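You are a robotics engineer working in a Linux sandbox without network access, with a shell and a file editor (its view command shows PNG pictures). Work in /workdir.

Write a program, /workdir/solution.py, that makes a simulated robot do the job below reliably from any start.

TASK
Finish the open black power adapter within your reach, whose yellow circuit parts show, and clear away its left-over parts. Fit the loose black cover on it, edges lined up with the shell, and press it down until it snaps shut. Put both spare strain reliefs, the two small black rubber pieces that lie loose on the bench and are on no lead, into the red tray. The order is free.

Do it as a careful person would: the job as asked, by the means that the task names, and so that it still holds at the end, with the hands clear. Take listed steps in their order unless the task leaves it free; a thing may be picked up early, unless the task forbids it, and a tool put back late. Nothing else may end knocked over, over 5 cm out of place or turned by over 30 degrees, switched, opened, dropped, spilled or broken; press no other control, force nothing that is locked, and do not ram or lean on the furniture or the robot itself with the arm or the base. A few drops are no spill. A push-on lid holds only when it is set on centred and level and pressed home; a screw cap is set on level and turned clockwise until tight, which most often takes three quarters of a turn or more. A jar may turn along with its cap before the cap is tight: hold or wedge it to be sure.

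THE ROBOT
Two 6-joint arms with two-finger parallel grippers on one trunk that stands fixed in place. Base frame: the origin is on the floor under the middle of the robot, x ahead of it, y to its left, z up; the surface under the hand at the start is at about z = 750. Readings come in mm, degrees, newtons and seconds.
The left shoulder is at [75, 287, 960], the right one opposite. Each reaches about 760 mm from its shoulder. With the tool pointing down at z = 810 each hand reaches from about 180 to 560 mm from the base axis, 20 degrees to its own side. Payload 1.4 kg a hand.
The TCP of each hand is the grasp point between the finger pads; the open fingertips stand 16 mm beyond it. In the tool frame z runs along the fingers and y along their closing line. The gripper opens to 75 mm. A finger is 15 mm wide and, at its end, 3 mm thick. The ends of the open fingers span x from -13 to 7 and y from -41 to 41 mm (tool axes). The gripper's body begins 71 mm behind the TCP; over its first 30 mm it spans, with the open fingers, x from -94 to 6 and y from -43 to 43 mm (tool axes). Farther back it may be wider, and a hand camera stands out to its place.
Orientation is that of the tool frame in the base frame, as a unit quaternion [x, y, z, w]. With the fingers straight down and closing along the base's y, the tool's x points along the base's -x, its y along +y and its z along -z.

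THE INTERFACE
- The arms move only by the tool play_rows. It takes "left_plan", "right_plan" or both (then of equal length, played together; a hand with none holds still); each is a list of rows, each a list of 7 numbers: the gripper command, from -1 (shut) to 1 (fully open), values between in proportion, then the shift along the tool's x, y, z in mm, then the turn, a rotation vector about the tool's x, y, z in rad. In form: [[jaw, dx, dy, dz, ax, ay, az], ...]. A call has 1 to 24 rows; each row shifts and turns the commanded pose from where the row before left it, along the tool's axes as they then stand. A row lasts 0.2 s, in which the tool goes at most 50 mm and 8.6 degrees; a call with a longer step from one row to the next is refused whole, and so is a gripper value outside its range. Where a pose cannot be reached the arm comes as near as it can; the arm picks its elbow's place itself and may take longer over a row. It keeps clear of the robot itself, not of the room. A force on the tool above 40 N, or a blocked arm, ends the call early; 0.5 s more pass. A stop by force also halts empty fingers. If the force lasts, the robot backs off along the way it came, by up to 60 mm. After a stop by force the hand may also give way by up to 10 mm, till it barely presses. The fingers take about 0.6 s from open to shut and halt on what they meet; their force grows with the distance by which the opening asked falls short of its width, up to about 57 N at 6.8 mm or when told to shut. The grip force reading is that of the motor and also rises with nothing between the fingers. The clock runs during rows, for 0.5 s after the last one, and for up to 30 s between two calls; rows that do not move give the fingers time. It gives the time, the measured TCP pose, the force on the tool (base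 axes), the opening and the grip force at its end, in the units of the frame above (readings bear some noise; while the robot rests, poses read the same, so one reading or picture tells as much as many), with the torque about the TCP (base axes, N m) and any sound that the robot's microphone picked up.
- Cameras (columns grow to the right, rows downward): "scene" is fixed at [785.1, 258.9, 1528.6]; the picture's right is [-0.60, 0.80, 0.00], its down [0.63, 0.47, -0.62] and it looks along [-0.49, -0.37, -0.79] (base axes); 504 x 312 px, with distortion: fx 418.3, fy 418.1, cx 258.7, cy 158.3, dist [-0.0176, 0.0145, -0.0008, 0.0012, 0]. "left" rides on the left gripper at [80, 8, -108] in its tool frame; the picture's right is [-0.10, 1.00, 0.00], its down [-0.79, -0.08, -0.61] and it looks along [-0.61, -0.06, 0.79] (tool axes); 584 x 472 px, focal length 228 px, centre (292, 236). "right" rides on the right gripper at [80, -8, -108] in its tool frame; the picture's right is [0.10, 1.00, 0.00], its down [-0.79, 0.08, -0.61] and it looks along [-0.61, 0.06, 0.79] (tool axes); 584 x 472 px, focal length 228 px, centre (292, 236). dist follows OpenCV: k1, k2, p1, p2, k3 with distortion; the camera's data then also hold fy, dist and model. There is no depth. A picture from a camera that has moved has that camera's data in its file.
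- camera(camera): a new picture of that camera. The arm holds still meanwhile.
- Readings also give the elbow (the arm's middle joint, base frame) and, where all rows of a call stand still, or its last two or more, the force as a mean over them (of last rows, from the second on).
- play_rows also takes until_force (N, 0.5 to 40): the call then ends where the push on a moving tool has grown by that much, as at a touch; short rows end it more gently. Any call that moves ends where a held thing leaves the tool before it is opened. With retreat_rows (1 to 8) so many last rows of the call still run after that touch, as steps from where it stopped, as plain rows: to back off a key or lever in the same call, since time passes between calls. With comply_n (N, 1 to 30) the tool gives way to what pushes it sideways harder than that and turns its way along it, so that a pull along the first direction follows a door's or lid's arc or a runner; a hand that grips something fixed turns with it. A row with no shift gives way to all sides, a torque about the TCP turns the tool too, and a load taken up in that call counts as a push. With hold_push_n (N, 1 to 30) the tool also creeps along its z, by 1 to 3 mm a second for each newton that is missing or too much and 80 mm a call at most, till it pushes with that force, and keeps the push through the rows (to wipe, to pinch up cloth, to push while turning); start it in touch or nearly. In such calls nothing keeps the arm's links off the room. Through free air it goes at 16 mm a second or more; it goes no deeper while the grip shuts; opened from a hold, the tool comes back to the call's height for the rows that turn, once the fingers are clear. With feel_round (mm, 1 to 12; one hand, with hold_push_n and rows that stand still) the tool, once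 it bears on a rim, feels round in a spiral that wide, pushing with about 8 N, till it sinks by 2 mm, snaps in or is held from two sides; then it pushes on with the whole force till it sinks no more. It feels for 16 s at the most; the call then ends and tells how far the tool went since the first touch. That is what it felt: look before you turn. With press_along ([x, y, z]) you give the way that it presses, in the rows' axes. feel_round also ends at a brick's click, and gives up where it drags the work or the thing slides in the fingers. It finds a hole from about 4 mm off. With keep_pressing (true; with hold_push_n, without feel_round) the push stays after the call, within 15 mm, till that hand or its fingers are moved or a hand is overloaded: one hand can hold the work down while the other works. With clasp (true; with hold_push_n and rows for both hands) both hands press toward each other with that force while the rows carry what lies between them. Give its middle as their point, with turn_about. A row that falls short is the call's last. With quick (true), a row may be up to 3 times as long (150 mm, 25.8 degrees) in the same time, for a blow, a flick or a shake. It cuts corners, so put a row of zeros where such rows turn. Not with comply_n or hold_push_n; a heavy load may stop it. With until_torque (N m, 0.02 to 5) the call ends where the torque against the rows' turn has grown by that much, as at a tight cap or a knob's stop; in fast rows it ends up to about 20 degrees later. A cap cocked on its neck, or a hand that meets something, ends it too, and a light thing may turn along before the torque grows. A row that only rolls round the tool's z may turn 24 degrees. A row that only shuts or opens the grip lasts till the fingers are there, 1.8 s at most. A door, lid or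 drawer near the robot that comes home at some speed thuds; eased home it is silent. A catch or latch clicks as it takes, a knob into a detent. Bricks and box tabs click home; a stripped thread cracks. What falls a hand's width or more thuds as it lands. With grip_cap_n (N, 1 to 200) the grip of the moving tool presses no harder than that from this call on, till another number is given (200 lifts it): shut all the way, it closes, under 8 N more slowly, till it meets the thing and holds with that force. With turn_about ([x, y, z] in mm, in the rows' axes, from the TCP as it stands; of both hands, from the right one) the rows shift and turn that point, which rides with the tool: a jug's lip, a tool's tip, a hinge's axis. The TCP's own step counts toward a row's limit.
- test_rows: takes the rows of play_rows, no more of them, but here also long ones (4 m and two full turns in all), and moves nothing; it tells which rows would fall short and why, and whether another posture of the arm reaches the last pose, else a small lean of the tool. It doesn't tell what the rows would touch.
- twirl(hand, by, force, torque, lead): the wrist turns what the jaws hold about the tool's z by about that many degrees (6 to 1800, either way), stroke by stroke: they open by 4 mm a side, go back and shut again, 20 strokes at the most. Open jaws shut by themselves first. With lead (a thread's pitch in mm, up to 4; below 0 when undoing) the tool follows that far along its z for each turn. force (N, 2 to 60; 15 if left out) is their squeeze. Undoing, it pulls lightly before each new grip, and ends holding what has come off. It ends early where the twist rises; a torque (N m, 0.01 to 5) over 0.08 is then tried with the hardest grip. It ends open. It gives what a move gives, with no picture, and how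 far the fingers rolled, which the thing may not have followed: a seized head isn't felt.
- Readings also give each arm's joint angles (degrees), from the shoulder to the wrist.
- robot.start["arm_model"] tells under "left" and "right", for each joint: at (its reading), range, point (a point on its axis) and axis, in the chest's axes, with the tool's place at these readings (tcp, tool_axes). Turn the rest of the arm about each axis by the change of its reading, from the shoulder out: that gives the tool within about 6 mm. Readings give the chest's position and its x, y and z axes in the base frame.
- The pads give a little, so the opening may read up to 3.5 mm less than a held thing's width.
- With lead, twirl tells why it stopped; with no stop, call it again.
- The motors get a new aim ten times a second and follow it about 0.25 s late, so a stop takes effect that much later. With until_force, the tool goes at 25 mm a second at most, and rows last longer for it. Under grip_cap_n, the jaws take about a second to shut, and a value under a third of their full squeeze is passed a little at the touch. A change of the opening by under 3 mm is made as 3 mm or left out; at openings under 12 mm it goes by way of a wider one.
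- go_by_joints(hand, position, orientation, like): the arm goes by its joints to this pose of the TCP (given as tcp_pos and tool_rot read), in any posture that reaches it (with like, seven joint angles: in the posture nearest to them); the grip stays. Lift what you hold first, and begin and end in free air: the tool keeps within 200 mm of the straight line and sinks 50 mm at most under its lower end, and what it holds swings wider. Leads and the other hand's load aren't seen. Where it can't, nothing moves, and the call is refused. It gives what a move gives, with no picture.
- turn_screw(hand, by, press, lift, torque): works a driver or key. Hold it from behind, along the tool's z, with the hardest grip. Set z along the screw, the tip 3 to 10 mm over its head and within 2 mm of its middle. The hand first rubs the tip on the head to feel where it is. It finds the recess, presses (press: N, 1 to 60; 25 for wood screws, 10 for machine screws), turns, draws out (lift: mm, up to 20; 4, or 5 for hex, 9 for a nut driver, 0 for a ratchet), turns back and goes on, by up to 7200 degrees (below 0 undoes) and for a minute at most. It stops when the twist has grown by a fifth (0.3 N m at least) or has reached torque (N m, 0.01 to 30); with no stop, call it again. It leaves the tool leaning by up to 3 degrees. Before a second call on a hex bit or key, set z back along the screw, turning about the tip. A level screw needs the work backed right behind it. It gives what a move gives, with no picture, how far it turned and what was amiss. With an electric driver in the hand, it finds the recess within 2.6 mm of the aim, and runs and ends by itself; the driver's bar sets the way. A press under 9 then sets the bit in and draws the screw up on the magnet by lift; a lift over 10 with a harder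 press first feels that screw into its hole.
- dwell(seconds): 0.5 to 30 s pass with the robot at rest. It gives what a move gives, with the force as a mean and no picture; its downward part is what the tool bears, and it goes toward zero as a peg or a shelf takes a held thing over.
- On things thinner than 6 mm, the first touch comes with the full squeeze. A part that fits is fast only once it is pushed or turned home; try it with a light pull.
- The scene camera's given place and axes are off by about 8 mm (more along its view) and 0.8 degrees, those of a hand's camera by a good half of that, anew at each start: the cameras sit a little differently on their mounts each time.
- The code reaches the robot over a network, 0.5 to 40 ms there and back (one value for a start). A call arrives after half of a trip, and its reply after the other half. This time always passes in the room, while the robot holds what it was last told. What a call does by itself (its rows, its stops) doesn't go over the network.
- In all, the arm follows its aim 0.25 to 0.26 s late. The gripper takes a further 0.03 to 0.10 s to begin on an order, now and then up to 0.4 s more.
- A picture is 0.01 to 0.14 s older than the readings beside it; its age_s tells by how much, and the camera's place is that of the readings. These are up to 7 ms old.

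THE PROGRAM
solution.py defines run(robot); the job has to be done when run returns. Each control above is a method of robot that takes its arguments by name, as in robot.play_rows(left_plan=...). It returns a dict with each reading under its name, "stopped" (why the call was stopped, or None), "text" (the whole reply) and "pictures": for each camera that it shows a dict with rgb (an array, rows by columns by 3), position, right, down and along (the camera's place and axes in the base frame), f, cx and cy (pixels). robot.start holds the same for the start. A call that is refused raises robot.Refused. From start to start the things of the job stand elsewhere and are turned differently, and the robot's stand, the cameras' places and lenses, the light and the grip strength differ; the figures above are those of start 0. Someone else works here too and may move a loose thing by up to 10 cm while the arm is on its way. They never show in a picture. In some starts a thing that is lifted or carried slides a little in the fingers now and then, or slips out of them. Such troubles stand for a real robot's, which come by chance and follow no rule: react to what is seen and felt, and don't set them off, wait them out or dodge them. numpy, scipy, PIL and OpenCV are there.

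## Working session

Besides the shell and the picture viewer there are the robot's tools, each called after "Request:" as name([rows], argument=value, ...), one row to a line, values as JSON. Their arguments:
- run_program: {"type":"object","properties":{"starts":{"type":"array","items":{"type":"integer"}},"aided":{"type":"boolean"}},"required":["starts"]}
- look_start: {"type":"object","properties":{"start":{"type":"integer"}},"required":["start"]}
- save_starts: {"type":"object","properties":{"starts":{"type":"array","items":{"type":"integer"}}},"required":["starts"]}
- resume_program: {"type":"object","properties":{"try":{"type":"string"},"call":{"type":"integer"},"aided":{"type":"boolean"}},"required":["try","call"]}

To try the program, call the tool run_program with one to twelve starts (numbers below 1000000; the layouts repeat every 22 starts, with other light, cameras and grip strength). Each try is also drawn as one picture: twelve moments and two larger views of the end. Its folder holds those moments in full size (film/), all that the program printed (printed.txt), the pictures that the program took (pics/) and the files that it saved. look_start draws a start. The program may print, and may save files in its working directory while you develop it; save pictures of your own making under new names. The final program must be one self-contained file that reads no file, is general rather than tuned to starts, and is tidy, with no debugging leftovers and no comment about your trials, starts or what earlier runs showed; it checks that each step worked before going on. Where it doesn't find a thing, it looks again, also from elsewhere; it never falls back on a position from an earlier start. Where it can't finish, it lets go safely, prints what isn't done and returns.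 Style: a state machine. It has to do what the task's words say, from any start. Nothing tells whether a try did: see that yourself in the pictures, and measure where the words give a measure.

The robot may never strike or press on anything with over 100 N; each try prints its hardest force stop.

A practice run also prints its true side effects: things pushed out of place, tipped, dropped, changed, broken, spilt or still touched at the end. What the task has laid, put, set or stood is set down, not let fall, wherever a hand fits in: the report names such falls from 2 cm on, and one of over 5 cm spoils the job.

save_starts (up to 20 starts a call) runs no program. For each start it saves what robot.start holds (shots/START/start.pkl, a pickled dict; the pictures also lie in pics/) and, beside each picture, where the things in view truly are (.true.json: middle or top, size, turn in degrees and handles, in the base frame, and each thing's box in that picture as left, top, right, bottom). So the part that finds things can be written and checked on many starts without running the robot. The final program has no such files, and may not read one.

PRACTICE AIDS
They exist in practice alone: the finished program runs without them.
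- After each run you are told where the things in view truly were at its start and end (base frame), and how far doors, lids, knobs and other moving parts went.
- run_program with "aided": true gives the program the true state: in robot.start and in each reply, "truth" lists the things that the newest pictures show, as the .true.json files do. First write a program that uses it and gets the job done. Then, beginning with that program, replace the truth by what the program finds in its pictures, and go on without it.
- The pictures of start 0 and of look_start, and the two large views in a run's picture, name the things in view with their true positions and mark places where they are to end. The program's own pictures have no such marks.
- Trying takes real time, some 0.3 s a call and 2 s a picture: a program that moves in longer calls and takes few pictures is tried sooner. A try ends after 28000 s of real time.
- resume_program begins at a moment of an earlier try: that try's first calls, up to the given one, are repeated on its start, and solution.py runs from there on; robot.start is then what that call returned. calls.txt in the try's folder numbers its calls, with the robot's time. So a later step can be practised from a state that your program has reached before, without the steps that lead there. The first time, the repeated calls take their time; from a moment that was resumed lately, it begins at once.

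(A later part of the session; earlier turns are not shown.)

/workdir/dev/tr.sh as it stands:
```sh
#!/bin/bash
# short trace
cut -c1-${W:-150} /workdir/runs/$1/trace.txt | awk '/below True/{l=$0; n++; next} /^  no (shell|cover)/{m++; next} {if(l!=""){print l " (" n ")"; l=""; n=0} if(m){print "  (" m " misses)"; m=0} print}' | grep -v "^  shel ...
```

```bash
cd /workdir; cat src/f_job.py
```

```text
# ------------------------------------------------------- the state machine

class Job:
    """Each state is a method that does one step, checks it and returns the state that follows."""

    MOST_VISITS = 20
    SEAT_OFFSETS = (0.8, -0.4, 1.5, -1.5)              # along the shell, of the cover as it is let go, attempt by attempt
    WIRE_HEIGHTS = (20.5, 19.5, 21.5, 22.5)           # of the fingertip that brushes the wire in, attempt by attempt
    ADAPTER_SPOTS = [(-110, 0), (-40, 120), (-40, -70), (-20, 40), (-20, 210), (-20, -160), (-110, 140), (50, 60)]
    SEARCH_SPOTS = [(-60, -130), (-60, 0), (-60, -260), (-60, 110), (-150, -60), (40, -60), (40, -200), (-150, 70),
                    (40, 70), (-150, -190), (30, -330), (130, -230), (130, 60), (-20, -190), (-20, -70), (-20, 40)]
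    LEFT_SEARCH_SPOTS = [(-110, 60), (-110, 190), (0, 170), (-20, 250)]

    def __init__(self, robot):
        self.robot = robot
        self.left, self.right = Arm(robot, "left"), Arm(robot, "right")
        self.working = self.left      # the other arm is parked
        pictures = robot.start["pictures"]
        self.bench = find_bench(View(pictures["scene"], white_balance(pictures["scene"])),
                                [arm.view_of(pictures[arm.side]) for arm in self.arms])
        for arm in self.arms:
            arm.use_bench(self.bench)
        self.views = {arm: [arm.place(arm.view_of(pictures[arm.side]))] for arm in self.arms}
        self.shell = self.cover = self.cover_place = self.held = self.lean = self.tray = self.relief = None
        self.wire_attempts = self.seatings = self.presses = self.reliefs_lifted = self.searches = 0
        self.gauged = self.brushed = self.wire_in = self.slid = self.snapped = self.popped = self.shut = False
        self.sighted, self.grips, self.in_tray = [], [], []

    @property
    def arms(self):
        return self.left, self.right

    def run(self):
        for state in (self.get_ready, self.find_adapter, self.withdraw, self.check_tray, self.withdraw):
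            visits = Counter()
            try:
                while state is not None and visits[state] < self.MOST_VISITS:
                    visits[state] += 1
                    state = state()
            except self.robot.Refused as refusal:
                print(f"The robot refused a call in {state.__name__}: {refusal}")
        if not self.shut:
            print("Not done: the adapter's cover is not snapped shut.")
        if len(self.in_tray) < 2:
            print(f"Not done: {len(self.in_tray)} of the 2 spare strain reliefs lie in the tray.")

    def get_ready(self):
        for arm in self.arms:
            arm.park()
            arm.anchor()

    def withdraw(self):
        """Set down whatever a hand still holds, and take both hands away."""
        for arm in self.arms:
            if arm.holding:
                arm.feel_down(raised(arm.pose, -120))
                arm.set_opening(arm.opening + 12)
            arm.park()

    def look_at(self, arm, spot, distance):
        """A view of a spot, or None where the arm cannot get one. The first views also calibrate the camera."""
        if arm is not self.working:
            self.working.park()
            self.working = arm
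        if not arm.travel(arm.vantage([*spot[:2], BOARD_Z], distance)):
            return None
        view = arm.look()
        if not arm.calibrated and arm.opening > FULL_OPENING - 1:
            self.views[arm].append(view)
            if len(self.views[arm]) > 3:
                arm.calibrate(self.views[arm])
        return view

    def scene(self):
        return scene_view(self.robot.camera(camera="scene")["pictures"]["scene"], self.bench)

    # Keeping track of the shell and the cover

    def see_shell(self, view):
        """Bring the open shell's pose up to date; tells whether the view shows it."""
        fits = [(None, 0.0) if self.shell is None else fit_shell(view, self.shell, [2, 4, 1], [1.5, 4, 1])]
        if fits[0][1] < 0.55:
            shell, support = find_shell(view, self.bench)
            fits.append((shell, support - 0.15 * (self.shell is not None)))      # it has seldom moved far
        shell, support = max(fits, key=lambda fit: fit[1])
        seen = view.placed and support > 0.45 and lies_open(view, shell)
        if seen:
            self.shell = shell
        return seen

    def see_cover(self, view):
        """Bring the pose of the cover on the bench up to date; tells whether the view shows it."""
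        fits = [(None, 0.0)]
        if self.cover is not None:
            fits.append(fit_shape(view, COVER, self.cover, [5, 5, 1, 0.5, 0.5, 3], [3, 5, 0, 0, 0, 2]))
        if fits[-1][1] < 0.65:
            fits += find_cases(view, self.bench, COVER, self.shell)
        cover, support = max(fits, key=lambda fit: fit[1])
        if view.placed and support > 0.55:
            yaw = yaw_of(self.shell) + wrapped(yaw_of(cover) - yaw_of(self.shell), 180)
            self.cover = flat(*cover[:2, 3], ground_under(cover), yaw)
        return view.placed and support > 0.55

    def see_cover_on_shell(self, view):
        """Fit the cover where it lies on the shell; tells whether it is there."""
        cover, support = fit_cover_on(view, self.shell)
        self.cover = cover if view.placed and support > 0.54 else None
        if self.cover is not None and self.cover_lies(20.5, 2.5, 15):      # that low, the lip keeps it in line
            self.shell = flat(*cover[:2, 3], self.shell[2, 3], yaw_of(cover))
        return self.cover is not None

    def see_leaning_cover(self, view):
        """Look for a cover that has fallen with one long side on the shell; tells whether it shows."""
        cover, support = find_leaning_cover(view, self.shell)
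        if view.placed and support > 0.62:
            self.cover = cover
        return view.placed and support > 0.62

    def follow_cover(self, view):
        """Bring the pose of a cover that leans on the shell up to date; tells whether the view shows it."""
        self.cover, support = fit_shape(view, COVER, self.cover, [3, 3, 3, 3, 3, 2], [3, 4, 2, 2, 2, 2])
        return view.placed and support > 0.45

    def see_covered_shell(self, view):
        """Find the shell under its cover, turned about as it last was; tells whether the view shows it."""
        yaw = yaw_of(self.shell)
        for case, support in find_cases(view, self.bench, CLOSED_ADAPTER)[:1]:
            if support > max([0.5] + [fit[1] for fit in find_cases(view, self.bench, COVER)]):
                self.shell = flat(*case[:2, 3], ground_under(case), yaw + wrapped(yaw_of(case) - yaw, 180))
                return self.see_cover_on_shell(view)
        return False

    def see_held_cover(self, view):
        """Look whether the cover has slid in the hand; tells whether it shows there."""
        cover = self.left.pose @ self.held
        support = fit_shape(view, COVER, cover, np.full(6, 0.01))[1]
        slid, more = max((fit_shape(view, COVER, cover, [2, 1, 2, 0.5, 3, 0.5], coarse)
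                          for coarse in (None, [4, 0.5, 4, 0, 6, 0])), key=lambda fit: fit[1])
        if more > support + 0.25:
            self.held = inv(self.left.pose) @ slid
        return max(support, more) > 0.45

    def see_shell_below(self, view):
        """Bring the shell's pose up to date from the end that the held cover leaves in sight; tells if it shows."""
        hidden = view.silhouette(apply(self.left.pose @ self.held, COVER), 2)
        shell, support = fit_shell(view, self.shell, [1, 4, 2], [0, 4, 0], hidden)
        if abs(yaw_of(shell) - yaw_of(self.shell)) < 1.2:      # too little of it shows to trust a slight turn
            shell, support = fit_shell(view, self.shell, [0.3, 4, 0], [0, 4, 0], hidden)
        seen = view.placed and support > 0.5 and rim_offset(view, shell) is not None
        if seen:
            self.shell = shell
        return seen

    def cover_lies(self, highest, steepest, farthest=4.5):
        """Whether the cover lies on the shell no higher, no more aslant and no farther off its middle than that."""
        miss = between(np.eye(4), inv(self.shell) @ self.cover)
        return np.all(abs(miss) < [farthest, farthest, highest, steepest, steepest, 3])

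    # The adapter

    def find_adapter(self):
        """Find the adapter, open or covered, and the loose cover."""
        arm = self.left
        arm.set_opening(FULL_OPENING)
        self.cover, found = None, False
        for spot in ([] if self.shell is None else [self.shell[:2, 3]]) + self.ADAPTER_SPOTS:
            view = self.look_at(arm, spot, 130)
            if view is None:
                continue
            if self.held is not None and self.see_leaning_cover(view):
                return self.grip_cover
            found = self.see_shell(view) or found
            if found:
                self.see_cover(view)
            elif self.held is not None and (self.see_cover_on_shell(view) or self.see_covered_shell(view)):
                return self.check_cover
            if found and arm.calibrated and self.cover is not None:
                return self.grip_cover if self.wire_in else self.approach_shell
        return self.find_adapter

    def beside_wire(self, x, y, z):
        """The open hand's pose with one fingertip at this spot of the shell, on the side of the output wire."""
        return tip_at(self.shell @ flat(x + self.lean / 4, y, z, 0), self.lean, FULL_OPENING / 2)

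    def approach_shell(self):
        """Bring the open hand over the end of the shell where the lead comes out."""
        arm = self.left
        self.lean = arm.lean_for([self.shell @ flat(-43, 6, 20, 0)], range(6, 40, 3))
        arm.set_opening(FULL_OPENING, grip_cap_n=200)
        if self.lean is None or not (arm.travel(self.beside_wire(-45, -33, 75)) and self.see_shell(arm.look())):
            return self.find_adapter
        return self.tuck_wire if self.gauged else self.gauge_height

    def gauge_height(self):
        """The bench's edges give heights a little wrongly: touch it astride the shell to learn by how much."""
        arm = self.left
        if not (arm.move(self.beside_wire(-38, -37, 42)) and self.see_shell(arm.look())):
            return self.find_adapter
        arm.move(self.beside_wire(-38, -37, 10), 8)
        self.gauged = arm.feel_down(self.beside_wire(-38, -37, -10)) and arm.gauge()
        arm.rise(40, 10)
        return self.tuck_wire

    def tuck_wire(self):
        """The output wire bulges over the shell's side, where the cover would pinch it: brush it in with a finger."""
        arm, height = self.left, self.WIRE_HEIGHTS[self.wire_attempts % len(self.WIRE_HEIGHTS)]
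        view = arm.move(self.beside_wire(-45, -31, 42), 10) and arm.look()
        if not (view and self.see_shell(view)):
            return self.find_adapter
        self.wire_in = self.brushed and wire_contrast(view, self.shell) < 0.5
        if self.wire_in:
            return self.grip_cover
        self.wire_attempts += 1
        arm.move(self.beside_wire(-45, -31, height + 7), 8)
        for z in (height + 3, height, height):
            arm.creep(self.beside_wire(-45, -31, z), [1.5, 1, 0.5 if z == height else 1.5], 1.2)
            if not self.see_shell(arm.look()):
                return self.find_adapter
        arm.set_opening(48)
        arm.set_opening(FULL_OPENING)
        self.brushed = True
        return self.tuck_wire

    def grip_cover(self):
        """Take the cover by its long sides, from the bench or from where it lies askew on the shell."""
        arm, on_shell = self.left, self.cover[2, 3] > BOARD_Z + 5
        leaning = abs(angles_of(self.cover)[2]) > LEANING
        if not on_shell:
            if crowded(self.cover, self.shell):
                return self.drag_cover
            self.cover_place = self.cover

        def as_gripped():
            """Shutting fingers level a cover that lies only a little aslant."""
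            yaw, _, roll = angles_of(self.cover)
            return flat(*self.cover[:3, 3], yaw) @ frame(turn([roll * leaning, 0, 0]), 0)

        def over_cover(z):
            return tip_at(as_gripped() @ flat(-7, 0, (9 if leaning else 4.5) + z, 0), lean)

        lean = arm.lean_for([raised(as_gripped() if leaning else self.shell, 30)], range(10, 41, 3))
        if lean is not None and arm.bend(tip_at(raised(self.cover_place, 60), lean)) < arm.LEAST_BEND + 7:
            lean = arm.lean_for([raised(self.cover_place, 5)], range(lean, 41, 3))
        if lean is None:
            return self.find_adapter
        see = self.follow_cover if leaning else self.see_cover_on_shell if on_shell else self.see_cover
        arm.set_opening(FULL_OPENING)
        for go, z in ((arm.travel, 55), (arm.move, 25), (arm.move, 25)):
            if not (go(over_cover(z)) and see(arm.look())):
                return self.find_adapter
            if abs(between(arm.pose, over_cover(25))).max() < 5:
                break
        arm.move(over_cover(7), 8)
        arm.creep(over_cover(0), [2, 1, 1.2], 1.2)
        if arm.pose[2, 3] < over_cover(4)[2, 3]:
            arm.set_opening(0, grip_cap_n=40)
        if abs(arm.opening - CASE_WIDTH) > 4:
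            arm.set_opening(FULL_OPENING)
            return self.find_adapter
        if on_shell:
            self.held = inv(over_cover(0)) @ as_gripped() @ frame(turn([0, angles_of(self.cover)[1], 0]), 0)
            self.wire_in = False
            return self.lay_cover_aside
        cover, _ = fit_shape(arm.look(), COVER, self.cover, [5, 5, 5, 0.5, 1, 3], [2, 3, 1, 0, 0, 1])
        self.held = inv(arm.pose) @ cover
        # Whatever height and pitch the flat cover seems to have, the shell will seem to have too.
        seeming = between(np.eye(4), inv(self.cover) @ cover) * [0, 0, 1, 0, 1, 0]
        self.shell = flat(*self.shell[:2, 3], ground_under(self.shell), yaw_of(self.shell)) @ nudged(np.eye(4), seeming)
        return self.line_up_cover

    def drag_cover(self):
        """Where the shell leaves the fingers no room, draw the cover away from it by its top."""
        arm = self.left
        top = flat(*self.cover[:2, 3], BOARD_Z + COVER_HEIGHT, 0)
        lean = arm.lean_for([raised(top, 40)], range(9, 41, 3))
        apart = self.cover[1, 3] - self.shell[1, 3]
        arm.set_opening(20)
        if lean and arm.travel(tip_at(raised(top, 40), lean)) and arm.feel_down(tip_at(raised(top, -12), lean)):
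            arm.drag([0, np.copysign(110, apart) - apart])
        arm.rise(35)
        return self.find_adapter

    def carry_cover(self, place):
        """Bring the cover over a place, clear of the circuit parts; tells whether it is still in the hand."""
        arm = self.left
        height = (arm.pose @ self.held)[2, 3] - BOARD_Z
        if 5 < height < PARTS_HEIGHT:
            arm.creep(raised(arm.pose, 38 - height), [0.7, 0.7, 2])
        cover = arm.pose @ self.held
        arm.rise(BOARD_Z + 45 + tilt_of(cover) / 2 - cover[2, 3], 10)
        if arm.holding:
            arm.move(raised(place, 45) @ inv(self.held), 15)
        return arm.holding

    def over_seat(self, height):
        """The cover's pose over the shell. It stays a little short, since from too far on it cannot slide back."""
        return self.shell @ flat(self.SEAT_OFFSETS[self.seatings % len(self.SEAT_OFFSETS)], 0, height, 0)

    def line_up_cover(self):
        """Hold the cover level and lined up, a little above the circuit parts."""
        arm = self.left
        self.carry_cover(self.shell)
        for _ in range(10):
            if not arm.holding:
                return self.find_adapter
            view = arm.look()
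            if not (self.see_held_cover(view) and self.see_shell_below(view)):
                return self.lay_cover_aside
            if np.all(abs(between(self.over_seat(38), arm.pose @ self.held)) < [1.2, 0.5, 3, 1, 1, 0.6]):
                return self.seat_cover
            arm.creep(self.over_seat(38) @ inv(self.held), [0.8, 0.3, 2], 0.6)
        return self.lay_cover_aside

    def seat_cover(self):
        """Lower the cover to just over the shell's lip, and let it settle there."""
        arm = self.left
        for leeway in (1, 1, 1, 1.3, 1.6, 2):
            arm.creep(self.over_seat(26.5) @ inv(self.held), [0.6, 0.5, 1.2])
            if not arm.holding:
                return self.find_adapter
            seen = self.see_shell_below(arm.look())
            miss = abs(between(self.over_seat(26.5), arm.pose @ self.held))
            if (seen or leeway == 2) and np.all(miss < leeway * np.array([0.8, 0.7, 1.7, 1.2, 1.2, 0.7])):
                arm.set_opening(70)
                arm.rise(35, 10)
                self.seatings += 1
                self.presses, self.slid, self.popped = 0, False, False
                return self.check_cover
            if miss.max() > 3:
                break
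        return self.line_up_cover

    def lay_cover_aside(self):
        """Put the cover back where it lay."""
        arm = self.left
        if self.carry_cover(self.cover_place):
            arm.move(raised(self.cover_place, 10) @ inv(self.held), 10)
            arm.feel_down(raised(self.cover_place, -4) @ inv(self.held))
        arm.set_opening(FULL_OPENING)
        return self.find_adapter

    def square_cover(self):
        """Squeeze cover and shell together by their long sides, so that the cover's edge drops over the lip."""
        arm = self.left
        self.shell[1, 3] = self.cover[1, 3]
        lean = arm.lean_for([raised(self.shell, 30)], range(10, 41, 3))
        if lean is None:
            return self.find_adapter
        grip = tip_at(self.shell @ flat(-3, 0, 7, 0), lean)
        arm.set_opening(FULL_OPENING)
        arm.move(raised(grip, 17), 8)
        if arm.creep(grip, [3, 1.2, 1.5], 1.2):
            arm.set_opening(0, grip_cap_n=25)
            arm.set_opening(FULL_OPENING)
        arm.rise(50, 10)
        if not self.see_cover_on_shell(arm.look()):
            return self.find_adapter
        if not self.slid:
            return self.press_cover if self.presses == 0 and self.cover_lies(20.5, 2.5) else self.slide_cover
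        seated = self.cover_lies(21 + 0.6 * self.seatings, 2.2 + 0.6 * self.seatings, 10)
        return self.press_cover if seated else self.grip_cover

    def slide_cover(self):
        """Push the cover on by its end with both fingers, so that it drops into its seat."""
        arm = self.left
        end = flat(*self.cover[:2, 3], self.shell[2, 3], yaw_of(self.cover)) @ flat(-CASE_LENGTH / 2, 0, 32, 0)
        lean = arm.lean_for([end], range(24, 41, 3))
        if lean is None:
            return self.find_adapter
        touching = end @ flat(0.22 * lean - 15.5, 0, 0, 0)      # the fingers' slanted front stands that far ahead
        arm.set_opening(30)
        arm.move(tip_at(touching @ flat(-9, 0, 18, 0), lean))
        arm.move(tip_at(touching @ flat(-9, 0, 0, 0), lean), 8)
        for x in (-2, 2, 5):
            arm.creep(tip_at(touching @ flat(x, 0, 0, 0), lean), [1.5, 3, 3], 1.5)
        arm.move(tip_at(touching @ flat(-3, 0, 0, 0), lean), 8)
        arm.move(tip_at(touching @ flat(-3, 0, 25, 0), lean), 10)
        arm.set_opening(FULL_OPENING)
        arm.move(tip_at(end @ flat(45, 0, 30, 0), lean))
        self.slid = True
        return self.check_cover

    def press_cover(self):
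        """Press on the cover's middle with the shut fingers until it snaps."""
        arm = self.left
        middle = flat(*self.cover[:3, 3], yaw_of(self.cover)) @ flat(4, 0, COVER_HEIGHT, 0)
        lean = arm.lean_for([middle], range(9, 41, 3))
        if lean is None:
            return self.find_adapter
        self.presses, self.slid = self.presses + 1, False
        arm.set_opening(0, grip_cap_n=20)
        arm.move(tip_at(raised(middle, 18), lean))
        arm.creep(tip_at(raised(middle, 8), lean), [1.5, 1.5, 2.5], 2)
        arm.sounds.clear()
        if arm.feel_down(tip_at(raised(middle, -12), lean)):
            touch = arm.joints
            for force in (10, 20, 25, 29):
                if not arm.push(force, touch) or "snap" in arm.sounds:
                    break
            arm.push(0, touch)
        arm.rise(35)
        arm.set_opening(FULL_OPENING)
        self.snapped = arm.sounds[-1:] == ["snap"]
        self.popped = "pop" in arm.sounds
        return self.check_cover

    def check_cover(self):
        """Look how the cover lies on the shell: shut, fit to be pressed, or so that it has to come off again."""
        if not self.see_cover_on_shell(self.left.look()):
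            return self.find_adapter
        self.shut = self.snapped and self.cover_lies(21, 2.5)
        if self.snapped:
            return None if self.shut else self.find_adapter
        # A cover that springs open again has pinched the wire.
        fit = not self.popped and self.presses < 2 and self.cover_lies(27, 10, 10)
        return self.square_cover if fit else self.grip_cover

    # The strain reliefs

    def see_tray(self, view):
        """Bring the tray's pose up to date; tells whether the view shows it."""
        tray, support = find_tray(view, self.bench)
        if support > 0.8:
            self.tray = tray
        return support > 0.8

    def look_at_tray(self):
        """A view that shows the tray from close by, or None."""
        for spot in (None, None, (150, -130), (150, 20), (150, -260)):
            if spot is None and self.tray is None:
                continue
            view = self.look_at(self.right, self.tray[:2, 3] if spot is None else spot, 140)
            if view is not None and self.see_tray(view):
                return view
            self.see_tray(self.scene())
        return None

    def check_tray(self):
        """Count the reliefs in the tray."""
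        self.right.set_opening(FULL_OPENING)
        if self.tray is None:
            self.see_tray(self.scene())
        view = self.look_at_tray()
        if view is None:
            return self.check_tray
        self.in_tray = reliefs_in(view, self.tray)
        return None if min(len(self.in_tray), self.reliefs_lifted) >= 2 else self.find_relief

    def find_relief(self):
        """Search the bench for a loose relief, first where one has been sighted."""
        dismissed = []
        for arm in self.arms:
            arm.set_opening(FULL_OPENING)
        for arm, spots in ((self.right, self.SEARCH_SPOTS), (self.left, self.LEFT_SEARCH_SPOTS)):
            for spot in spots:
                while self.sighted and self.right.calibrated:
                    self.relief = self.sighted.pop(0)
                    if self.look_at_relief():
                        return self.grip_relief
                    dismissed.append(self.relief)
                self.sighted += [relief for relief in self.loose_reliefs(self.look_at(arm, spot, 140))
                                 if not any_near(self.sighted + dismissed, relief, 25)]
        self.searches += 1
        return self.check_tray if self.searches < 3 else None

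    def loose_reliefs(self, view):
        """The reliefs that a view shows. The parts in an adapter that is still open would pass for some."""
        if view is None or not view.placed:
            return []
        self.ground = Ground(view, self.searches)
        unfinished = [] if self.shut or self.shell is None else [self.shell]
        return [relief for relief in self.ground.reliefs() if not any_near(unfinished, relief, 80)]

    def yaws_tried(self):
        return [yaw for relief, yaw in self.grips if any_near([relief], self.relief, 25)]

    def picker(self):
        """The right arm, which reaches the tray, unless the relief is far nearer the left. Failing, they take turns."""
        left, right = (norm(arm.way_to(self.relief[:2, 3])) for arm in self.arms)
        swapped = len(self.yaws_tried()) // 3 % 2 == 1 and max(left, right) < 600
        return self.left if (right > max(505, left + 40)) != swapped else self.right

    def look_at_relief(self):
        """Find the sighted relief again with the arm that is to take it; tells whether it is there."""
        for aside, distance in ((0, 110), (45, 125)):
            view = self.look_at(self.picker(), self.relief[:2, 3] - [np.copysign(aside, self.relief[0, 3]), 0], distance)
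            near = [relief for relief in self.loose_reliefs(view) if any_near([self.relief], relief, 35)]
            if near:
                self.relief = min(near, key=lambda relief: norm(relief[:2, 3] - self.relief[:2, 3]))
                return True
        return False

    def follow_relief(self, view, reach):
        """Bring the relief's place up to date from close by; tells whether it is there, or behind the tray's rim."""
        if np.sum(redness(view.rgb) * view.silhouette(apply(self.relief, RELIEF))) > 30:
            return True
        relief, contrast, support = fit_relief(view, self.relief[:3, 3], reach)
        if contrast > 22 and support > 0.35:
            self.relief = flat(*relief[:2, 3], self.relief[2, 3], yaw_of(self.relief))
        return contrast > 22 and support > 0.35

    def grip_relief(self):
        """Pinch the relief with the fingertips down on the bench."""
        arm, tried = self.working, self.yaws_tried()
        pose, opening, yaw = plan_grip(arm, self.ground, self.relief, tried)
        self.grips.append((self.relief, yaw))
        if pose is None:
            return self.find_relief
        offset = pose[:3, 3] - self.relief[:3, 3]

        def over_relief(z):
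            return frame(pose[:3, :3], self.relief[:3, 3] + offset + [0, 0, z])

        arm.set_opening(opening)
        for go, z, reach in ((arm.travel, 60, 14), (arm.move, 22, 5)):
            if not (go(over_relief(z)) and (self.follow_relief(arm.look(), reach) or len(tried) > 1)):
                return self.find_relief
        for leeway in (2.5, 3.5, np.inf):
            arm.creep(over_relief(12), [1, 1, 2.5], 1.5)
            arm.feel_down(over_relief(-4))
            view = arm.look()
            if abs(arm.clearance) < 4:      # the touch tells the height better than the picture does
                view.pose = raised(view.pose, -arm.clearance)
            if not self.follow_relief(view, 6) or norm(between(arm.pose, over_relief(0))[:2]) < leeway:
                break
            arm.rise(10, 8)
        arm.set_opening(0, grip_cap_n=20)
        if arm.holding:
            arm.rise(25, 8)
        if arm.holding:
            self.reliefs_lifted += arm is self.right
            return self.place_relief if arm is self.right else self.hand_over
        arm.set_opening(opening)
        self.sighted.insert(0, self.relief)
        return self.find_relief

    def hand_over(self):
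        """The left arm cannot reach into the tray: it sets the relief down where the right one can take it."""
        arm = self.left
        view = self.look_at(arm, (-90, -110), 140)
        place = plan_handover(arm, Ground(view)) if view is not None and view.placed else None
        if not arm.holding:
            return self.find_relief
        if place is None or not arm.travel(tip_at(raised(place, 60), 0)):
            return self.hand_over
        arm.set_down(tip_at(raised(place, -3), 0))
        self.sighted.insert(0, place)
        return self.find_relief

    def place_relief(self):
        """Set the relief down on the tray's floor."""
        arm = self.right
        view = self.look_at_tray()
        pose = None if view is None else plan_release(arm, self.tray, reliefs_in(view, self.tray))
        if not arm.holding:
            return self.check_tray
        if pose is None or not arm.travel(raised(pose, 75)) or not self.see_tray(arm.look()):
            return self.place_relief
        pose = plan_release(arm, self.tray, reliefs_in(view, self.tray))
        arm.move(raised(pose, 70))
        arm.set_down(pose)
        return self.check_tray


def run(robot):
    Job(robot).run()
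```

```bash
cd /workdir; W=130 dev/tr.sh 094_start265 260
```

```text
== find_adapter #4
  (2 misses)
== approach_shell #11
== gauge_height #15
  feel True tip z 759.2
  gauge True 2.8
== tuck_wire #26
== tuck_wire #48
== grip_cover #50
  grip 57.4
  seeming [-19.3 -67.1 753.3   0.   -0.4   1.8]
== line_up_cover #75
  #102 below True rel [ 0.6  0.2 37.1  0.1  0.1  0.2] shell (-15.7 -64.8 753.3 y1.8) (4)
== seat_cover #102
  #127 below True rel [ 0.1 -0.1 27.5  0.2 -0.4  0. ] shell (-15.5 -64.9 753.3 y1.8) (1)
== check_cover #129
  #130 on shell [ 1.3 -1.5 20.8 -1.3  2.7 -0.9] truth [ 2.8 -0.1 20.5] yaw -1 tilt 2 | adapter [524.0, -22.0] -133 0
== square_cover #130
  grip 57.8
  #152 on shell [ 1.7 -0.5 20.6 -0.6  2.7 -0.9] truth [ 2.8 -0.1 20.5] yaw -1 tilt 2 | adapter [524.0, -22.0] -133 0
== slide_cover #152
== check_cover #181
  #182 on shell [ 0.   0.  17.9  0.4 -0.2  0. ] truth [ 7.7 -1.  17.5] yaw -1 tilt 0 | adapter [525.0, -23.0] -133 0
== square_cover #182
  grip 57.9
  #213 on shell [ 0.   0.  18.  -0.2 -0.1 -0. ] truth [ 7.8  0.6 17.5] yaw 0 tilt 0 | adapter [523.0, -24.0] -134 0
== press_cover #213
  feel True tip z 791.6
   #245 play_rows: stopped in row 5 (left hand): the arm was blocked (hand on something outside); the commanded pose is now the me
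== check_cover #249
  #250 on shell [-0.   0.  17.9 -0.5 -0.2 -0. ] truth [ 7.8  0.6 17.5] yaw 0 tilt 0 | adapter [528.0, -27.0] -134 0
== square_cover #250
  grip 57.8
  #273 on shell [-0.  -0.  18.   0.6  0.3 -0. ] truth [ 7.8  0.6 17.5] yaw 0 tilt 0 | adapter [527.0, -28.0] -134 0
== slide_cover #273
== check_cover #309
  #310 on shell [-0.   0.  17.5 -0.  -0.4 -0. ] truth [ 8.5  0.  17.5] yaw 1 tilt 0 | adapter [529.0, -29.0] -135 0
== square_cover #310
  grip 57.9
  #329 on shell [-0.   0.  18.1  0.1  0.1 -0. ] truth [ 8.5  0.  17.5] yaw 1 tilt 0 | adapter [528.0, -30.0] -135 0
== press_cover #329
  feel True tip z 792.2
   #364 play_rows: stopped in row 6 (left hand): the arm was blocked (hand on something outside); the commanded pose is now the me
== check_cover #368
  #369 on shell [ 0.   0.  17.8  0.9  0.3 -0. ] truth [ 7.8  0.7 17.5] yaw 2 tilt 0 | adapter [531.0, -33.0] -135 0
== grip_cover #369
  #374 on shell [-0.   0.  18.1  1.4  0.1 -0. ] truth [ 7.8  0.7 17.5] yaw 2 tilt 0 | adapter [531.0, -33.0] -135 0
  #376 on shell [ 0.   0.  18.4 -0.2  0.4  0. ] truth [ 7.8  0.7 17.5] yaw 2 tilt 0 | adapter [531.0, -33.0] -135 0
  grip 57.4
  seeming [  5.  -67.7 753.3   0.    0.    1.5]
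== lay_cover_aside #391
  feel True tip z 758.8
== find_adapter #428
== approach_shell #432
== tuck_wire #436
== grip_cover #438
  grip 57.4
  seeming [ -2.3 -66.  755.1   0.   -0.1   0.1]
== line_up_cover #456
  #502 below True rel [-1.2 -0.2 37.9 -0.   0.2  0. ] shell (-4.2 -66.9 755.1 y-1.2) (7)
== seat_cover #502
  #513 below True rel [ 0.   0.6 27.   0.1 -0.2 -0. ] shell (-4.5 -67.4 755.1 y-1.2) (1)
== check_cover #515
  #516 on shell [ 0.3 -0.4 21.4  0.2 -1.1 -0.3] truth [-2.1 -0.7 23.5] yaw -1 tilt 1 | adapter [533.0, -33.0] -135 0
== square_cover #516
  grip 57.8
  #531 on shell [ 0.2 -0.  21.6 -0.1 -1.1  0.1] truth [-2.1 -0.7 23.5] yaw -1 tilt 1 | adapter [533.0, -32.0] -135 0
== slide_cover #531
== check_cover #562
  #563 on shell [ 7.3 -1.  20.  -2.4 -2.8 -2.6] truth [ 0.  -1.4 22.5] yaw -3 tilt 4 | adapter [536.0, -35.0] -136 0
== square_cover #563
  grip 57.9
  #577 on shell [ 0.   0.  20.3 -2.2 -2.5 -0. ] truth [-0.   0.  21.5] yaw -2 tilt 4 | adapter [533.0, -38.0] -136 0
== press_cover #577
  feel True tip z 796.6
   #617 play_rows: stopped in row 6 (left hand): the arm was blocked (hand on something outside); the commanded pose is now the me
== check_cover #621
  #622 on shell [ 7.7  2.3 21.4 -0.7 -7.6 -0.6] truth [-0.7  0.7 21.5] yaw -2 tilt 4 | adapter [539.0, -42.0] -136 0
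== square_cover #622
  grip 58.1
  #647 on shell [ 8.  -0.9 21.5 -0.5 -5.3 -0. ] truth [-0.7 -0.7 21.5] yaw -2 tilt 4 | adapter [538.0, -43.0] -137 0
== slide_cover #647
  creep failed [ 1.5  0.1 -0.8 -0.1  0.7 -0.1] F2.5
== check_cover #726
  #727 on shell [27.4 -0.5 20.5 -2.1 -2.5 -1.1] truth [-0.   0.  21.5] yaw -2 tilt 4 | adapter [542.0, -46.0] -137 0
== grip_cover #727
  #732 on shell [12.4  0.3 20.6 -1.3 -6.9 -0.2] truth [-0.   0.  21.5] yaw -2 tilt 4 | adapter [542.0, -46.0] -137 0
  #734 on shell [12.5  1.6 21.6 -6.5 -5.3 -2. ] truth [-0.   0.  21.5] yaw -2 tilt 4 | adapter [542.0, -46.0] -137 0
  #736 on shell [13.   1.7 21.1 -2.2 -4.  -1.1] truth [-0.   0.  21.5] yaw -2 tilt 4 | adapter [542.0, -46.0] -137 0
  grip 57.6
  seeming [  2.2 -70.1 755.1   0.    0.   -3. ]
== lay_cover_aside #746
  feel True tip z 759.1
== find_adapter #785
== approach_shell #789
== tuck_wire #793
== grip_cover #795
  grip 57.4
  seeming [ 11.4 -68.6 754.6   0.    0.1  -2.1]
== line_up_cover #820
  #916 below True rel [ 0.9 -0.  36.7  0.   0.4 -0.1] shell (11.8 -70.5 754.6 y-2.1) (7)
== seat_cover #916
  #943 below True rel [ 1.8 -0.6 25.7  0.1 -0.4  0.1] shell (10.4 -68.5 754.6 y-2.1) (3)
== check_cover #945
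  #946 on shell [ 6.2 -1.4 22.1 -0.2 -2.3 -0.6] truth [-0.1  1.4 21.5] yaw 1 tilt 6 | adapter [541.0, -45.0] -138 0
== square_cover #946
  grip 58.7
  #957 on shell [ 4.2 -2.1 22.4 -0.8 -2.6 -2.8] truth [ 0.   0.  20.5] yaw 0 tilt 2 | adapter [541.0, -45.0] -138 0
== slide_cover #957
== check_cover #1005
  #1006 on shell [10.9 -0.5 20.  -2.  -3.8 -4.8] truth [ 0.8 -0.6 20.5] yaw 0 tilt 2 | adapter [548.0, -50.0] -140 0
== grip_cover #1006
  #1011 on shell [  2.2   5.4  23.2   0.6 -10.7   1.7] truth [ 0.8 -0.6 20.5] yaw 0 tilt 2 | adapter [548.0, -50.0] -140 0
  #1013 on shell [11.3  3.4 21.  -0.1 -0.9 -3. ] truth [ 0.8 -0.6 20.5] yaw 0 tilt 2 | adapter [548.0, -50.0] -140 0
  #1015 on shell [-0.1  5.  23.   0.3 -9.7  2.3] truth [ 0.8 -0.6 20.5] yaw 0 tilt 2 | adapter [548.0, -50.0] -140 0
  grip 59.4
  seeming [ 10.4 -70.2 754.6   0.    0.1  -2.1]
== lay_cover_aside #1028
  creep failed [-2.3 -0.  -2.8 -0.1  0.3 -0.5] F-3.3
  feel True tip z 759.6
== find_adapter #1056
== approach_shell #1060
== tuck_wire #1064
== grip_cover #1066
  grip 57.4
  seeming [ 19.4 -66.7 754.    0.    0.2  -6.1]
== line_up_cover #1084
  #1149 below True rel [-1.8 -0.3 37.1  0.   0.2 -0.1] shell (20.1 -69.3 754.0 y-6.1) (7)
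== seat_cover #1149
  #1181 below True rel [-1.7 -0.7 25.6 -0.1  0.2 -0. ] shell (19.0 -66.0 754.0 y-6.1) (5)
== check_cover #1183
  #1184 on shell [ 0.3 -3.  24.2  5.2 -1.5 -0.7] truth [-2.8 -0.3 23.5] yaw 1 tilt 1 | adapter [548.0, -49.0] -142 0
== square_cover #1184
  grip 57.8
  #1196 on shell [ 0.  -0.6 24.3  4.3 -2.1 -0.6] truth [-2.2  0.4 23.5] yaw 1 tilt 1 | adapter [547.0, -49.0] -142 0
== slide_cover #1196
== check_cover #1236
  #1237 on shell [10.  -0.5 22.3 -0.9 -1.8 -1.3] truth [ 1.6 -1.2 23.5] yaw 0 tilt 1 | adapter [552.0, -53.0] -142 0
== grip_cover #1237
  #1242 on shell [10.6  2.2 21.6 -1.3 -2.  -1.1] truth [ 1.6 -1.2 23.5] yaw 0 tilt 1 | adapter [552.0, -53.0] -142 0
  #1244 on shell [ 8.4  2.4 23.2 -1.3 -2.3 -1.1] truth [ 1.6 -1.2 23.5] yaw 0 tilt 1 | adapter [552.0, -53.0] -142 0
  grip 57.4
  seeming [ 19.  -69.1 754.    0.    0.2  -6.1]
== lay_cover_aside #1251
   #1266 play_rows: stopped in row 6 (left hand): the held thing left the tool; the commanded pose is now the measured one
== find_adapter #1268
== approach_shell #1272
== tuck_wire #1276
  creep failed [ 2.9  1.7 -2.  -0.   0.   0.2] F-1.3
== tuck_wire #1325
== grip_cover #1327
  seeming [ 24.7 -70.4 754.    0.    0.2  -3.1]
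== drag_cover #1327
  feel True tip z 774.7
== find_adapter #1352
== grip_cover #1356
  seeming [ 24.7 -68.  754.    0.    0.2  -6.5]
== find_adapter #1356
== grip_cover #1359
  seeming [ 24.7 -66.5 754.    0.    0.2  -6.3]
== find_adapter #1359
  (2 misses)
== grip_cover #1364
  seeming [ 24.8 -65.4 754.    0.    0.2  -6.5]
== find_adapter #1364
== grip_cover #1367
  seeming [ 24.5 -67.7 754.    0.    0.2  -6.3]
== find_adapter #1367
  (2 misses)
== grip_cover #1372
  seeming [ 24.7 -67.4 754.    0.    0.2  -6.4]
== find_adapter #1372
== grip_cover #1375
  (1 misses)
  seeming [ 24.4 -67.  754.    0.    0.2  -6.3]
== find_adapter #1379
  (1 misses)
  #1385 leaning [ -8.   84.3  12.5 -13.6  -4.   -4.9] truth [11.2 90.  -0.5] yaw -3 tilt 0 | adapter [552.0, -53.0] -141 0
== grip_cover #1385
  seeming [ 24.8 -67.6 754.    0.    0.2  -6.2]
== find_adapter #1385
  (1 misses)
  #1390 leaning [ -7.9  86.6  11.8 -12.9  -3.7  -5.1] truth [11.2 90.  -0.5] yaw -3 tilt 0 | adapter [552.0, -53.0] -141 0
== grip_cover #1390
  seeming [ 24.4 -68.4 754.    0.    0.2  -6.4]
== find_adapter #1390
== grip_cover #1393
  seeming [ 24.4 -67.6 754.    0.    0.2  -6.4]
== find_adapter #1393
  (1 misses)
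  #1398 leaning [ -4.8  83.3  10.6 -13.8  -4.3  -5.7] truth [11.2 90.  -0.5] yaw -3 tilt 0 | adapter [552.0, -53.0] -141 0
== grip_cover #1398
  seeming [ 24.8 -65.2 754.    0.    0.2  -5.9]
== find_adapter #1398
  (1 misses)
  #1403 leaning [ -7.1  83.5  12.3 -12.7  -4.9  -5.6] truth [11.2 90.  -0.5] yaw -3 tilt 0 | adapter [552.0, -53.0] -141 0
== grip_cover #1403
  seeming [ 24.6 -66.5 754.    0.    0.2  -6.4]
== find_adapter #1403
== check_tray #1408
  tray (155.9 -81.6 750.0 y84.3) has []
== find_relief #1413
  relief True (-102.4 -131.7 754.0 y-139.2) right
== grip_relief #1421
  plan lean 15 open 26 skew -180
  refit (-101.2 -130.3 754.0 y50.8) c42 s0.48
  refit (-102.6 -131.4 754.0 y-142.8) c40 s0.88
  feel True tip z 751.0
  refit (-103.0 -131.7 754.0 y-142.2) c44 s0.88
  #1449 bottom True clear 0.5 in hand [2.8 0.9]
  grip 9.1
== place_relief #1451
  tray (157.9 -74.4 750.0 y83.8) has []
  tray (156.8 -74.3 750.0 y81.7) has []
  feel False tip z 754.2
== check_tray #1467
  tray (159.8 -71.2 750.0 y82.7) has [[-27, -2]]
== find_relief #1471
  relief True (-21.3 -159.5 760.0 y-28.8) right
== grip_relief #1475
  plan lean 0 open 26 skew 0
  refit (-22.3 -158.8 760.0 y-23.9) c42 s1.00
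  refit (-21.9 -158.6 760.0 y-21.8) c40 s0.90
  feel True tip z 756.0
  refit (-21.5 -158.9 760.0 y-26.0) c40 s0.70
  #1499 bottom True clear -0.8 in hand [7.4 2.4]
  grip 8.6
== place_relief #1501
  tray (158.6 -74.3 750.0 y83.6) has [[-27, -1]]
  tray (158.5 -74.2 750.0 y84.1) has [[-27, -1]]
  feel False tip z 755.2
== check_tray #1516
  tray (159.1 -73.9 750.0 y83.6) has [[-25, -2], [-42, 19]]
Not done: the adapter's cover is not snapped shut.
calls 1523 pictures 142
```

```bash
cd /workdir; cat src/c_arm.py
```

```text
# ---------------------------------------------------------------- the arms

TRAVEL_Z = 860.0      # the hand clears everything on the bench at this height


class Arm:
    """One arm with its hand and camera. Poses given to it are true poses in the bench frame."""

    JOINTS = [0, 1, 3, 4, 5, 6]
    FRICTION = np.array([0.2, 1.15, 0.6, 0.55, 0.25, 0.4])   # how far the aim leads each joint before it slips
    LEVER = np.array([9.0, 9.0, 5.0, 4.0, 3.0, 1.2])         # mm at the hand per degree
    STIFFNESS = np.radians([80.0, 80, 80, 10, 10, 10])       # N m per degree
    PARKED = {"left": np.array([-40.0, 0, 98, 82, 90, 0]), "right": np.array([8.0, 5, 95, 80, 90, 8])}
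    LEAST_BEND, GOOD_BEND = 38.0, 65.0                       # of the elbow: the straighter the arm, the more it jerks

    def __init__(self, robot, side):
        self.robot, self.side = robot, side
        start = robot.start
        model = start["arm_model"][side]
        self.zero, self.limits, self.pivots, self.axes = (
            np.array(model[key], float)[self.JOINTS] for key in ("at", "range", "point", "axis"))
        self.axes /= norm(self.axes, axis=1)[:, None]
        self.zero_tool = frame(Rotation.from_matrix(np.transpose(model["tool_axes"])).as_matrix(), model["tcp"])
        self.chest = frame(Rotation.from_matrix(np.transpose(start["chest axes"])).as_matrix(),
                           start["chest position"])
        self.from_base = np.eye(4)
        self.error = np.zeros(6)          # from the pose that is read to the true one
        self.placed = False               # whether a picture has told that error yet
        self.overrating = 0.0             # how much too high the pictures put the hand
        self.jaw = 1.0
        self.sounds = []                  # what was heard while this arm moved
        self.note(start)
        self.aim = self.joints.copy()     # the joint angles that the motors are told
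        self.nominal_mount = inv(self.read_pose) @ View(start["pictures"][side]).pose
        self.mount, self.calibrated = self.nominal_mount, False
        self.gains = white_balance(start["pictures"][side])

    # Kinematics

    def forward(self, joints):
        """The pose that is read at these joint angles, and its slopes by them."""
        link = self.from_base @ self.chest
        pivots, axes = np.zeros((6, 3)), np.zeros((6, 3))
        for k, rotation in enumerate(turn(self.axes * (joints - self.zero)[:, None])):
            pivots[k], axes[k] = apply(link, self.pivots[k]), link[:3, :3] @ self.axes[k]
            link = link @ frame(rotation, self.pivots[k] - rotation @ self.pivots[k])
        pose = link @ self.zero_tool
        return pose, np.vstack([np.radians(np.cross(axes, pose[:3, 3] - pivots)).T, axes.T])

    def inverse(self, pose, joints):
        """Joint angles near the given ones at which that pose is read, and what is left over."""
        weight = np.array([1, 1, 1, 3, 3, 3.0])
        for _ in range(25):
            reached, slopes = self.forward(joints)
            miss, slopes = between(reached, pose) * weight, slopes * weight[:, None]
            if norm(miss) < 0.02:
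                break
            step = np.linalg.solve(slopes.T @ slopes + 0.005 * np.eye(6), slopes.T @ miss)
            joints = np.clip(joints + step * min(1, 25 / max(abs(step).max(), 1e-9)), *self.limits.T)
            joints[2] = max(joints[2], 16.0)
        return joints, norm(miss)

    def to_read(self, pose):
        return nudged(pose, -self.error)

    def joints_for(self, pose):
        """Joint angles for a true pose, or None where it is out of reach."""
        joints, miss = self.inverse(self.to_read(pose), np.array([30.0, 50, 60, 50, 90, 0]))
        margin = np.minimum(joints - self.limits[:, 0], self.limits[:, 1] - joints).min()
        return joints if miss < 0.3 and joints[2] > self.LEAST_BEND - 8 and margin > 3 else None

    def bend(self, pose):
        joints = self.joints_for(pose)
        return 0.0 if joints is None else joints[2]

    def way_to(self, spot):
        """From the shoulder to a spot, as seen from above."""
        return np.asarray(spot)[:2] - apply(self.from_base @ self.chest, self.pivots[0])[:2]

    def heading(self, spot):
        """The yaw at which the arm points at a spot."""
        return np.degrees(np.arctan2(*self.way_to(spot)[::-1]))

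    def easiest(self, leans, poses_at):
        """The first lean at whose poses the elbow is well bent, else the best one; None if all are out of reach."""
        bends = {}
        for lean in leans:
            bends[lean] = min(map(self.bend, poses_at(lean)))
            if bends[lean] > self.GOOD_BEND:
                break
        lean = max(bends, key=bends.get)
        return lean if bends[lean] > self.LEAST_BEND else None

    def lean_for(self, places, leans):
        """The easiest lean with which the fingertips reach all the places, or None."""
        return self.easiest(leans, lambda lean: [tip_at(place, lean) for place in places])

    def vantage(self, spot, distance):
        """A pose at which the fingers point at the spot from that far, or None."""
        def pose_at(lean):
            return backed(frame(pointing(self.heading(spot), lean), spot), distance)

        lean = self.easiest(range(0, 41, 4), lambda lean: [pose_at(lean)])
        return None if lean is None else pose_at(lean)

    # Readings

    def note(self, reply):
        self.reply = reply
        joints = np.array(reply[self.side + "_joint angles"], float)[self.JOINTS]
        pose, slopes = self.forward(joints)
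        # The angles are read in tenths of a degree; the tool's position is read more finely.
        rest = apply(self.from_base, reply[self.side + "_tcp_pos"]) - pose[:3, 3]
        self.joints = joints + np.linalg.pinv(slopes[:3]) @ rest
        self.read_pose = self.forward(self.joints)[0]
        self.opening = reply[self.side + "_width"]
        self.force = self.from_base[:3, :3] @ reply[self.side + "_ft_force"]

    def use_bench(self, bench):
        self.from_base = inv(bench)
        self.note(self.reply)

    @property
    def pose(self):
        return nudged(self.read_pose, self.error)

    @property
    def strain(self):
        """How far the aim leads each joint, as a share of what its friction bears."""
        return (self.aim - self.joints) / self.FRICTION

    @property
    def clearance(self):
        """How high over the bench the lower fingertip is."""
        tips = apply(self.pose, box([6], (-self.opening / 2, self.opening / 2), [TIP_Z]))
        return np.min(tips[:, 2] - surface_height(tips[:, 0]))

    @property
    def holding(self):
        """Whether something keeps the fingers from shutting."""
        return self.jaw == -1 and self.opening > 2.5

    # Motion

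    def play(self, path, still=0, **options):
        """Send the aim through these joint angles; tells whether the arm went the whole way."""
        rows, last = [], self.forward(self.aim)[0]
        for joints in path:
            pose = self.forward(joints)[0]
            way = between(last, pose)
            count = int(max(norm(way[:3]) / 48, norm(way[3:]) / 8.4)) + 1
            for step in [nudged(last, way * (k + 1) / count) for k in range(count)]:
                rows.append([self.jaw, *map(float, apply(inv(last), step[:3, 3])),
                             *map(float, Rotation.from_matrix(last[:3, :3].T @ step[:3, :3]).as_rotvec())])
                last = step
        rows += [[self.jaw] + [0.0] * 6] * still
        for first in range(0, len(rows), 24):
            reply = self.robot.play_rows(**{self.side + "_plan": rows[first:first + 24]}, **options)
            self.note(reply)
            self.sounds += [sound for sound in ("snap", "pop") if sound in str(reply.get("heard"))]
            if reply["stopped"] or "out of reach" in reply["text"]:
                self.aim = self.joints.copy()
                self.anchor()
                return False
        if len(path):
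            self.aim = path[-1]
        return True

    def path_to(self, goal, pace, straight=True):
        """Joint angles, a row apart, from the present aim to the goal."""
        start, end = self.forward(self.aim)[0], self.forward(goal)[0]
        way = between(start, end)
        swing = 0 if straight else np.max(abs(goal - self.aim) * self.LEVER)
        count = int(max(norm(way[:3]), swing, norm(way[3:]) * 5) / pace) + 1
        path = []
        for share in np.arange(1, count) / count:
            joints = self.aim + share * (goal - self.aim)
            path.append(self.inverse(nudged(start, share * way), joints)[0] if straight else joints)
        return path + [goal]

    def drive(self, goal, pace, straight=True):
        """Go to these joint angles, aiming each past its goal by what friction will hold it back."""
        return self.play(self.path_to(goal + 0.7 * np.sign(goal - self.joints) * self.FRICTION, pace, straight))

    def move(self, pose, pace=20.0):
        """Go to the pose along a straight line, if it is within reach."""
        goal, miss = self.inverse(self.to_read(pose), self.joints)
        return miss < 1 and self.drive(goal, pace)

    def travel(self, pose, pace=35.0):
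        """Go to the pose by the joints, at a safe height."""
        goal = None if pose is None else self.joints_for(pose)
        if goal is None or not self.rise_clear():
            return False
        above = self.inverse(self.to_read(raised(pose, max(TRAVEL_Z - pose[2, 3], 0))), goal)[0]
        return self.drive(above, pace, straight=False) and (pose[2, 3] >= TRAVEL_Z or self.move(pose))

    def rise(self, height, pace=15.0):
        """Go straight up, or by the shoulder alone where the arm is too stretched for that."""
        if self.joints_for(raised(self.pose, height)) is not None:
            return self.move(raised(self.pose, height), pace)
        return self.drive(self.joints + np.eye(6)[1] * height / self.forward(self.joints)[1][2, 1], pace, False)

    def rise_clear(self):
        return self.pose[2, 3] > TRAVEL_Z - 10 or self.rise(TRAVEL_Z - self.pose[2, 3])

    def park(self):
        """Lift the hand and swing it out of the other arm's way."""
        self.rise_clear()
        return self.drive(self.PARKED[self.side], 45.0, straight=False)

    def anchor(self):
        """Give the motors their present aim anew, outright: rows only ever shift it."""
        pose = inv(self.from_base) @ self.forward(self.aim)[0]
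        self.note(self.robot.go_by_joints(hand=self.side, position=pose[:3, 3].tolist(),
                                          orientation=Rotation.from_matrix(pose[:3, :3]).as_quat().tolist(),
                                          like=np.insert(self.aim, 2, 0).tolist()))

    def relax(self):
        """Aim at where the arm stands, so that friction alone holds it."""
        return self.play([self.joints])

    def edge_toward(self, pose, slack, spare_shoulder):
        """Wind up a little the aim of each joint that has to move. The shoulder slips in the longest jerks."""
        slopes, miss = self.forward(self.joints)[1] / slack[:, None], between(self.pose, pose) / slack
        for shoulder in (1e4, 0.1) if spare_shoulder else (0.1,):
            wanted = np.linalg.solve(slopes.T @ slopes + np.diag([0.1, shoulder, 0.1, 0.1, 0.1, 0.1]), slopes.T @ miss)
            if abs(miss - slopes @ wanted).max() < 0.7:
                break
        way, wanted = np.sign(wanted), abs(wanted) / self.FRICTION
        wound = way * (np.maximum(way * self.strain, 0.4) + np.minimum(0.7 * wanted, 0.3))
        return self.play([self.joints + self.FRICTION * np.where(wanted > 0.15, wound, 0.5 * self.strain)])

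    def creep(self, pose, slack, angle=0.8):
        """Come to rest at the pose, within the slack along x, y and z; back off upward from anything in the way."""
        slack, strained = np.r_[slack, angle, angle, 0.75 * angle], 0
        for _ in range(40):
            if np.all(abs(between(self.pose, pose)) < slack):
                self.play([], still=1)
                if np.all(abs(between(self.pose, pose)) < 1.2 * slack):
                    return True
            elif not self.edge_toward(pose, slack, True):
                break
            strained = strained + 1 if abs(self.strain[1:4]).max() > 2.5 else 0
            if strained > 2:
                self.rise(6)
                break
        return False

    def feel_down(self, pose):
        """Sink toward the pose until the hand bears on something, and rest there; tells whether it does."""
        for _ in range(60):
            height = self.pose[2, 3] - pose[2, 3]
            if height < 0 or not self.edge_toward(raised(pose, height - 6), np.ones(6), False):
                break
            if self.force[2] > 5:
                return self.relax()
        self.relax()
        return False

    def push(self, force, joints):
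        """From these joint angles, aim each joint as far ahead as it takes to push down with that force."""
        pose, slopes = self.forward(joints)
        way = np.r_[0.4 * pose[:2, 2], -1]       # a little along the fingers, where the arm is stiffer
        torques = force * way @ slopes[:3] / np.radians(1) / 1000
        return self.play(self.path_to(joints + torques / self.STIFFNESS, 8.0, straight=False), still=2)

    def drag(self, shift):
        """With the fingertips on a thing, draw it along the bench."""
        touch = self.read_pose
        for share in np.linspace(0, 1, 5):
            if not self.push(8, self.inverse(nudged(touch, share * np.r_[shift, 0, 0, 0, 0]), self.joints)[0]):
                break
        self.relax()

    def set_down(self, pose):
        """Lower the small thing between the fingertips till it rests, and let go of it."""
        self.move(raised(pose, 20), 12)
        self.feel_down(raised(pose, 3))
        self.set_opening(self.opening + 12)
        self.rise(70)

    def set_opening(self, opening, **options):
        self.jaw = float(np.clip(2 * opening / FULL_OPENING - 1, -1, 1))
        return self.play([], still=3, **options)

    # Sight

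    def view_of(self, picture):
        view = View(picture, self.gains)
        read_pose, view.pose = self.from_base @ view.pose, self.mount
        pinched = [box((-22, 18), (-14, 14), (0, 24))] if self.holding and self.opening < 30 else []
        for part in hand_parts(self.opening) + pinched:
            view.hidden |= view.silhouette(part, 3 if self.calibrated else 12)
        view.pose = read_pose
        return view

    def place(self, view):
        """Place a view by the bench's edges, and learn from it how far the readings are off."""
        near, wide = np.array([3, 0, 3, 1, 1, 1.0]), np.array([12, 0, 9, 3, 3, 3.0])
        guess = raised(self.pose, self.overrating)
        fits = [fit_bench(view, guess, self.mount, near)] if self.placed else []
        for spread in (near * 1.5, wide):
            if not fits or max(share for _, share in fits) < 0.55:
                fits.append(fit_bench(view, align_bench(view, guess, self.mount, spread), self.mount, spread))
        doubt = 0.04 * self.placed       # the error's angles change little from pose to pose
        tool, share = max(fits, key=lambda fit: fit[1] - doubt * norm(between(self.pose, fit[0])[3:]))
        view.placed = share > 0.35
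        if view.placed:
            self.error, self.placed = between(self.read_pose, raised(tool, -self.overrating)), True
        view.pose = self.pose @ self.mount
        view.balance()
        return view

    def calibrate(self, views):
        """Find how the camera sits on the hand, from views taken with the fingers fully open."""
        mount, support = fit_mount(views, self.nominal_mount, FULL_OPENING)
        if support > 0.6:
            self.mount, self.calibrated = mount, True

    def gauge(self):
        """With a fingertip on the bench, learn how much too high the pictures put the hand; tells whether it could."""
        if not self.look().placed or abs(self.clearance) > 5.5:
            return False
        self.overrating += self.clearance
        self.error[2] -= self.clearance
        return True

    def look(self):
        return self.place(self.view_of(self.robot.camera(camera=self.side)["pictures"][self.side]))
```

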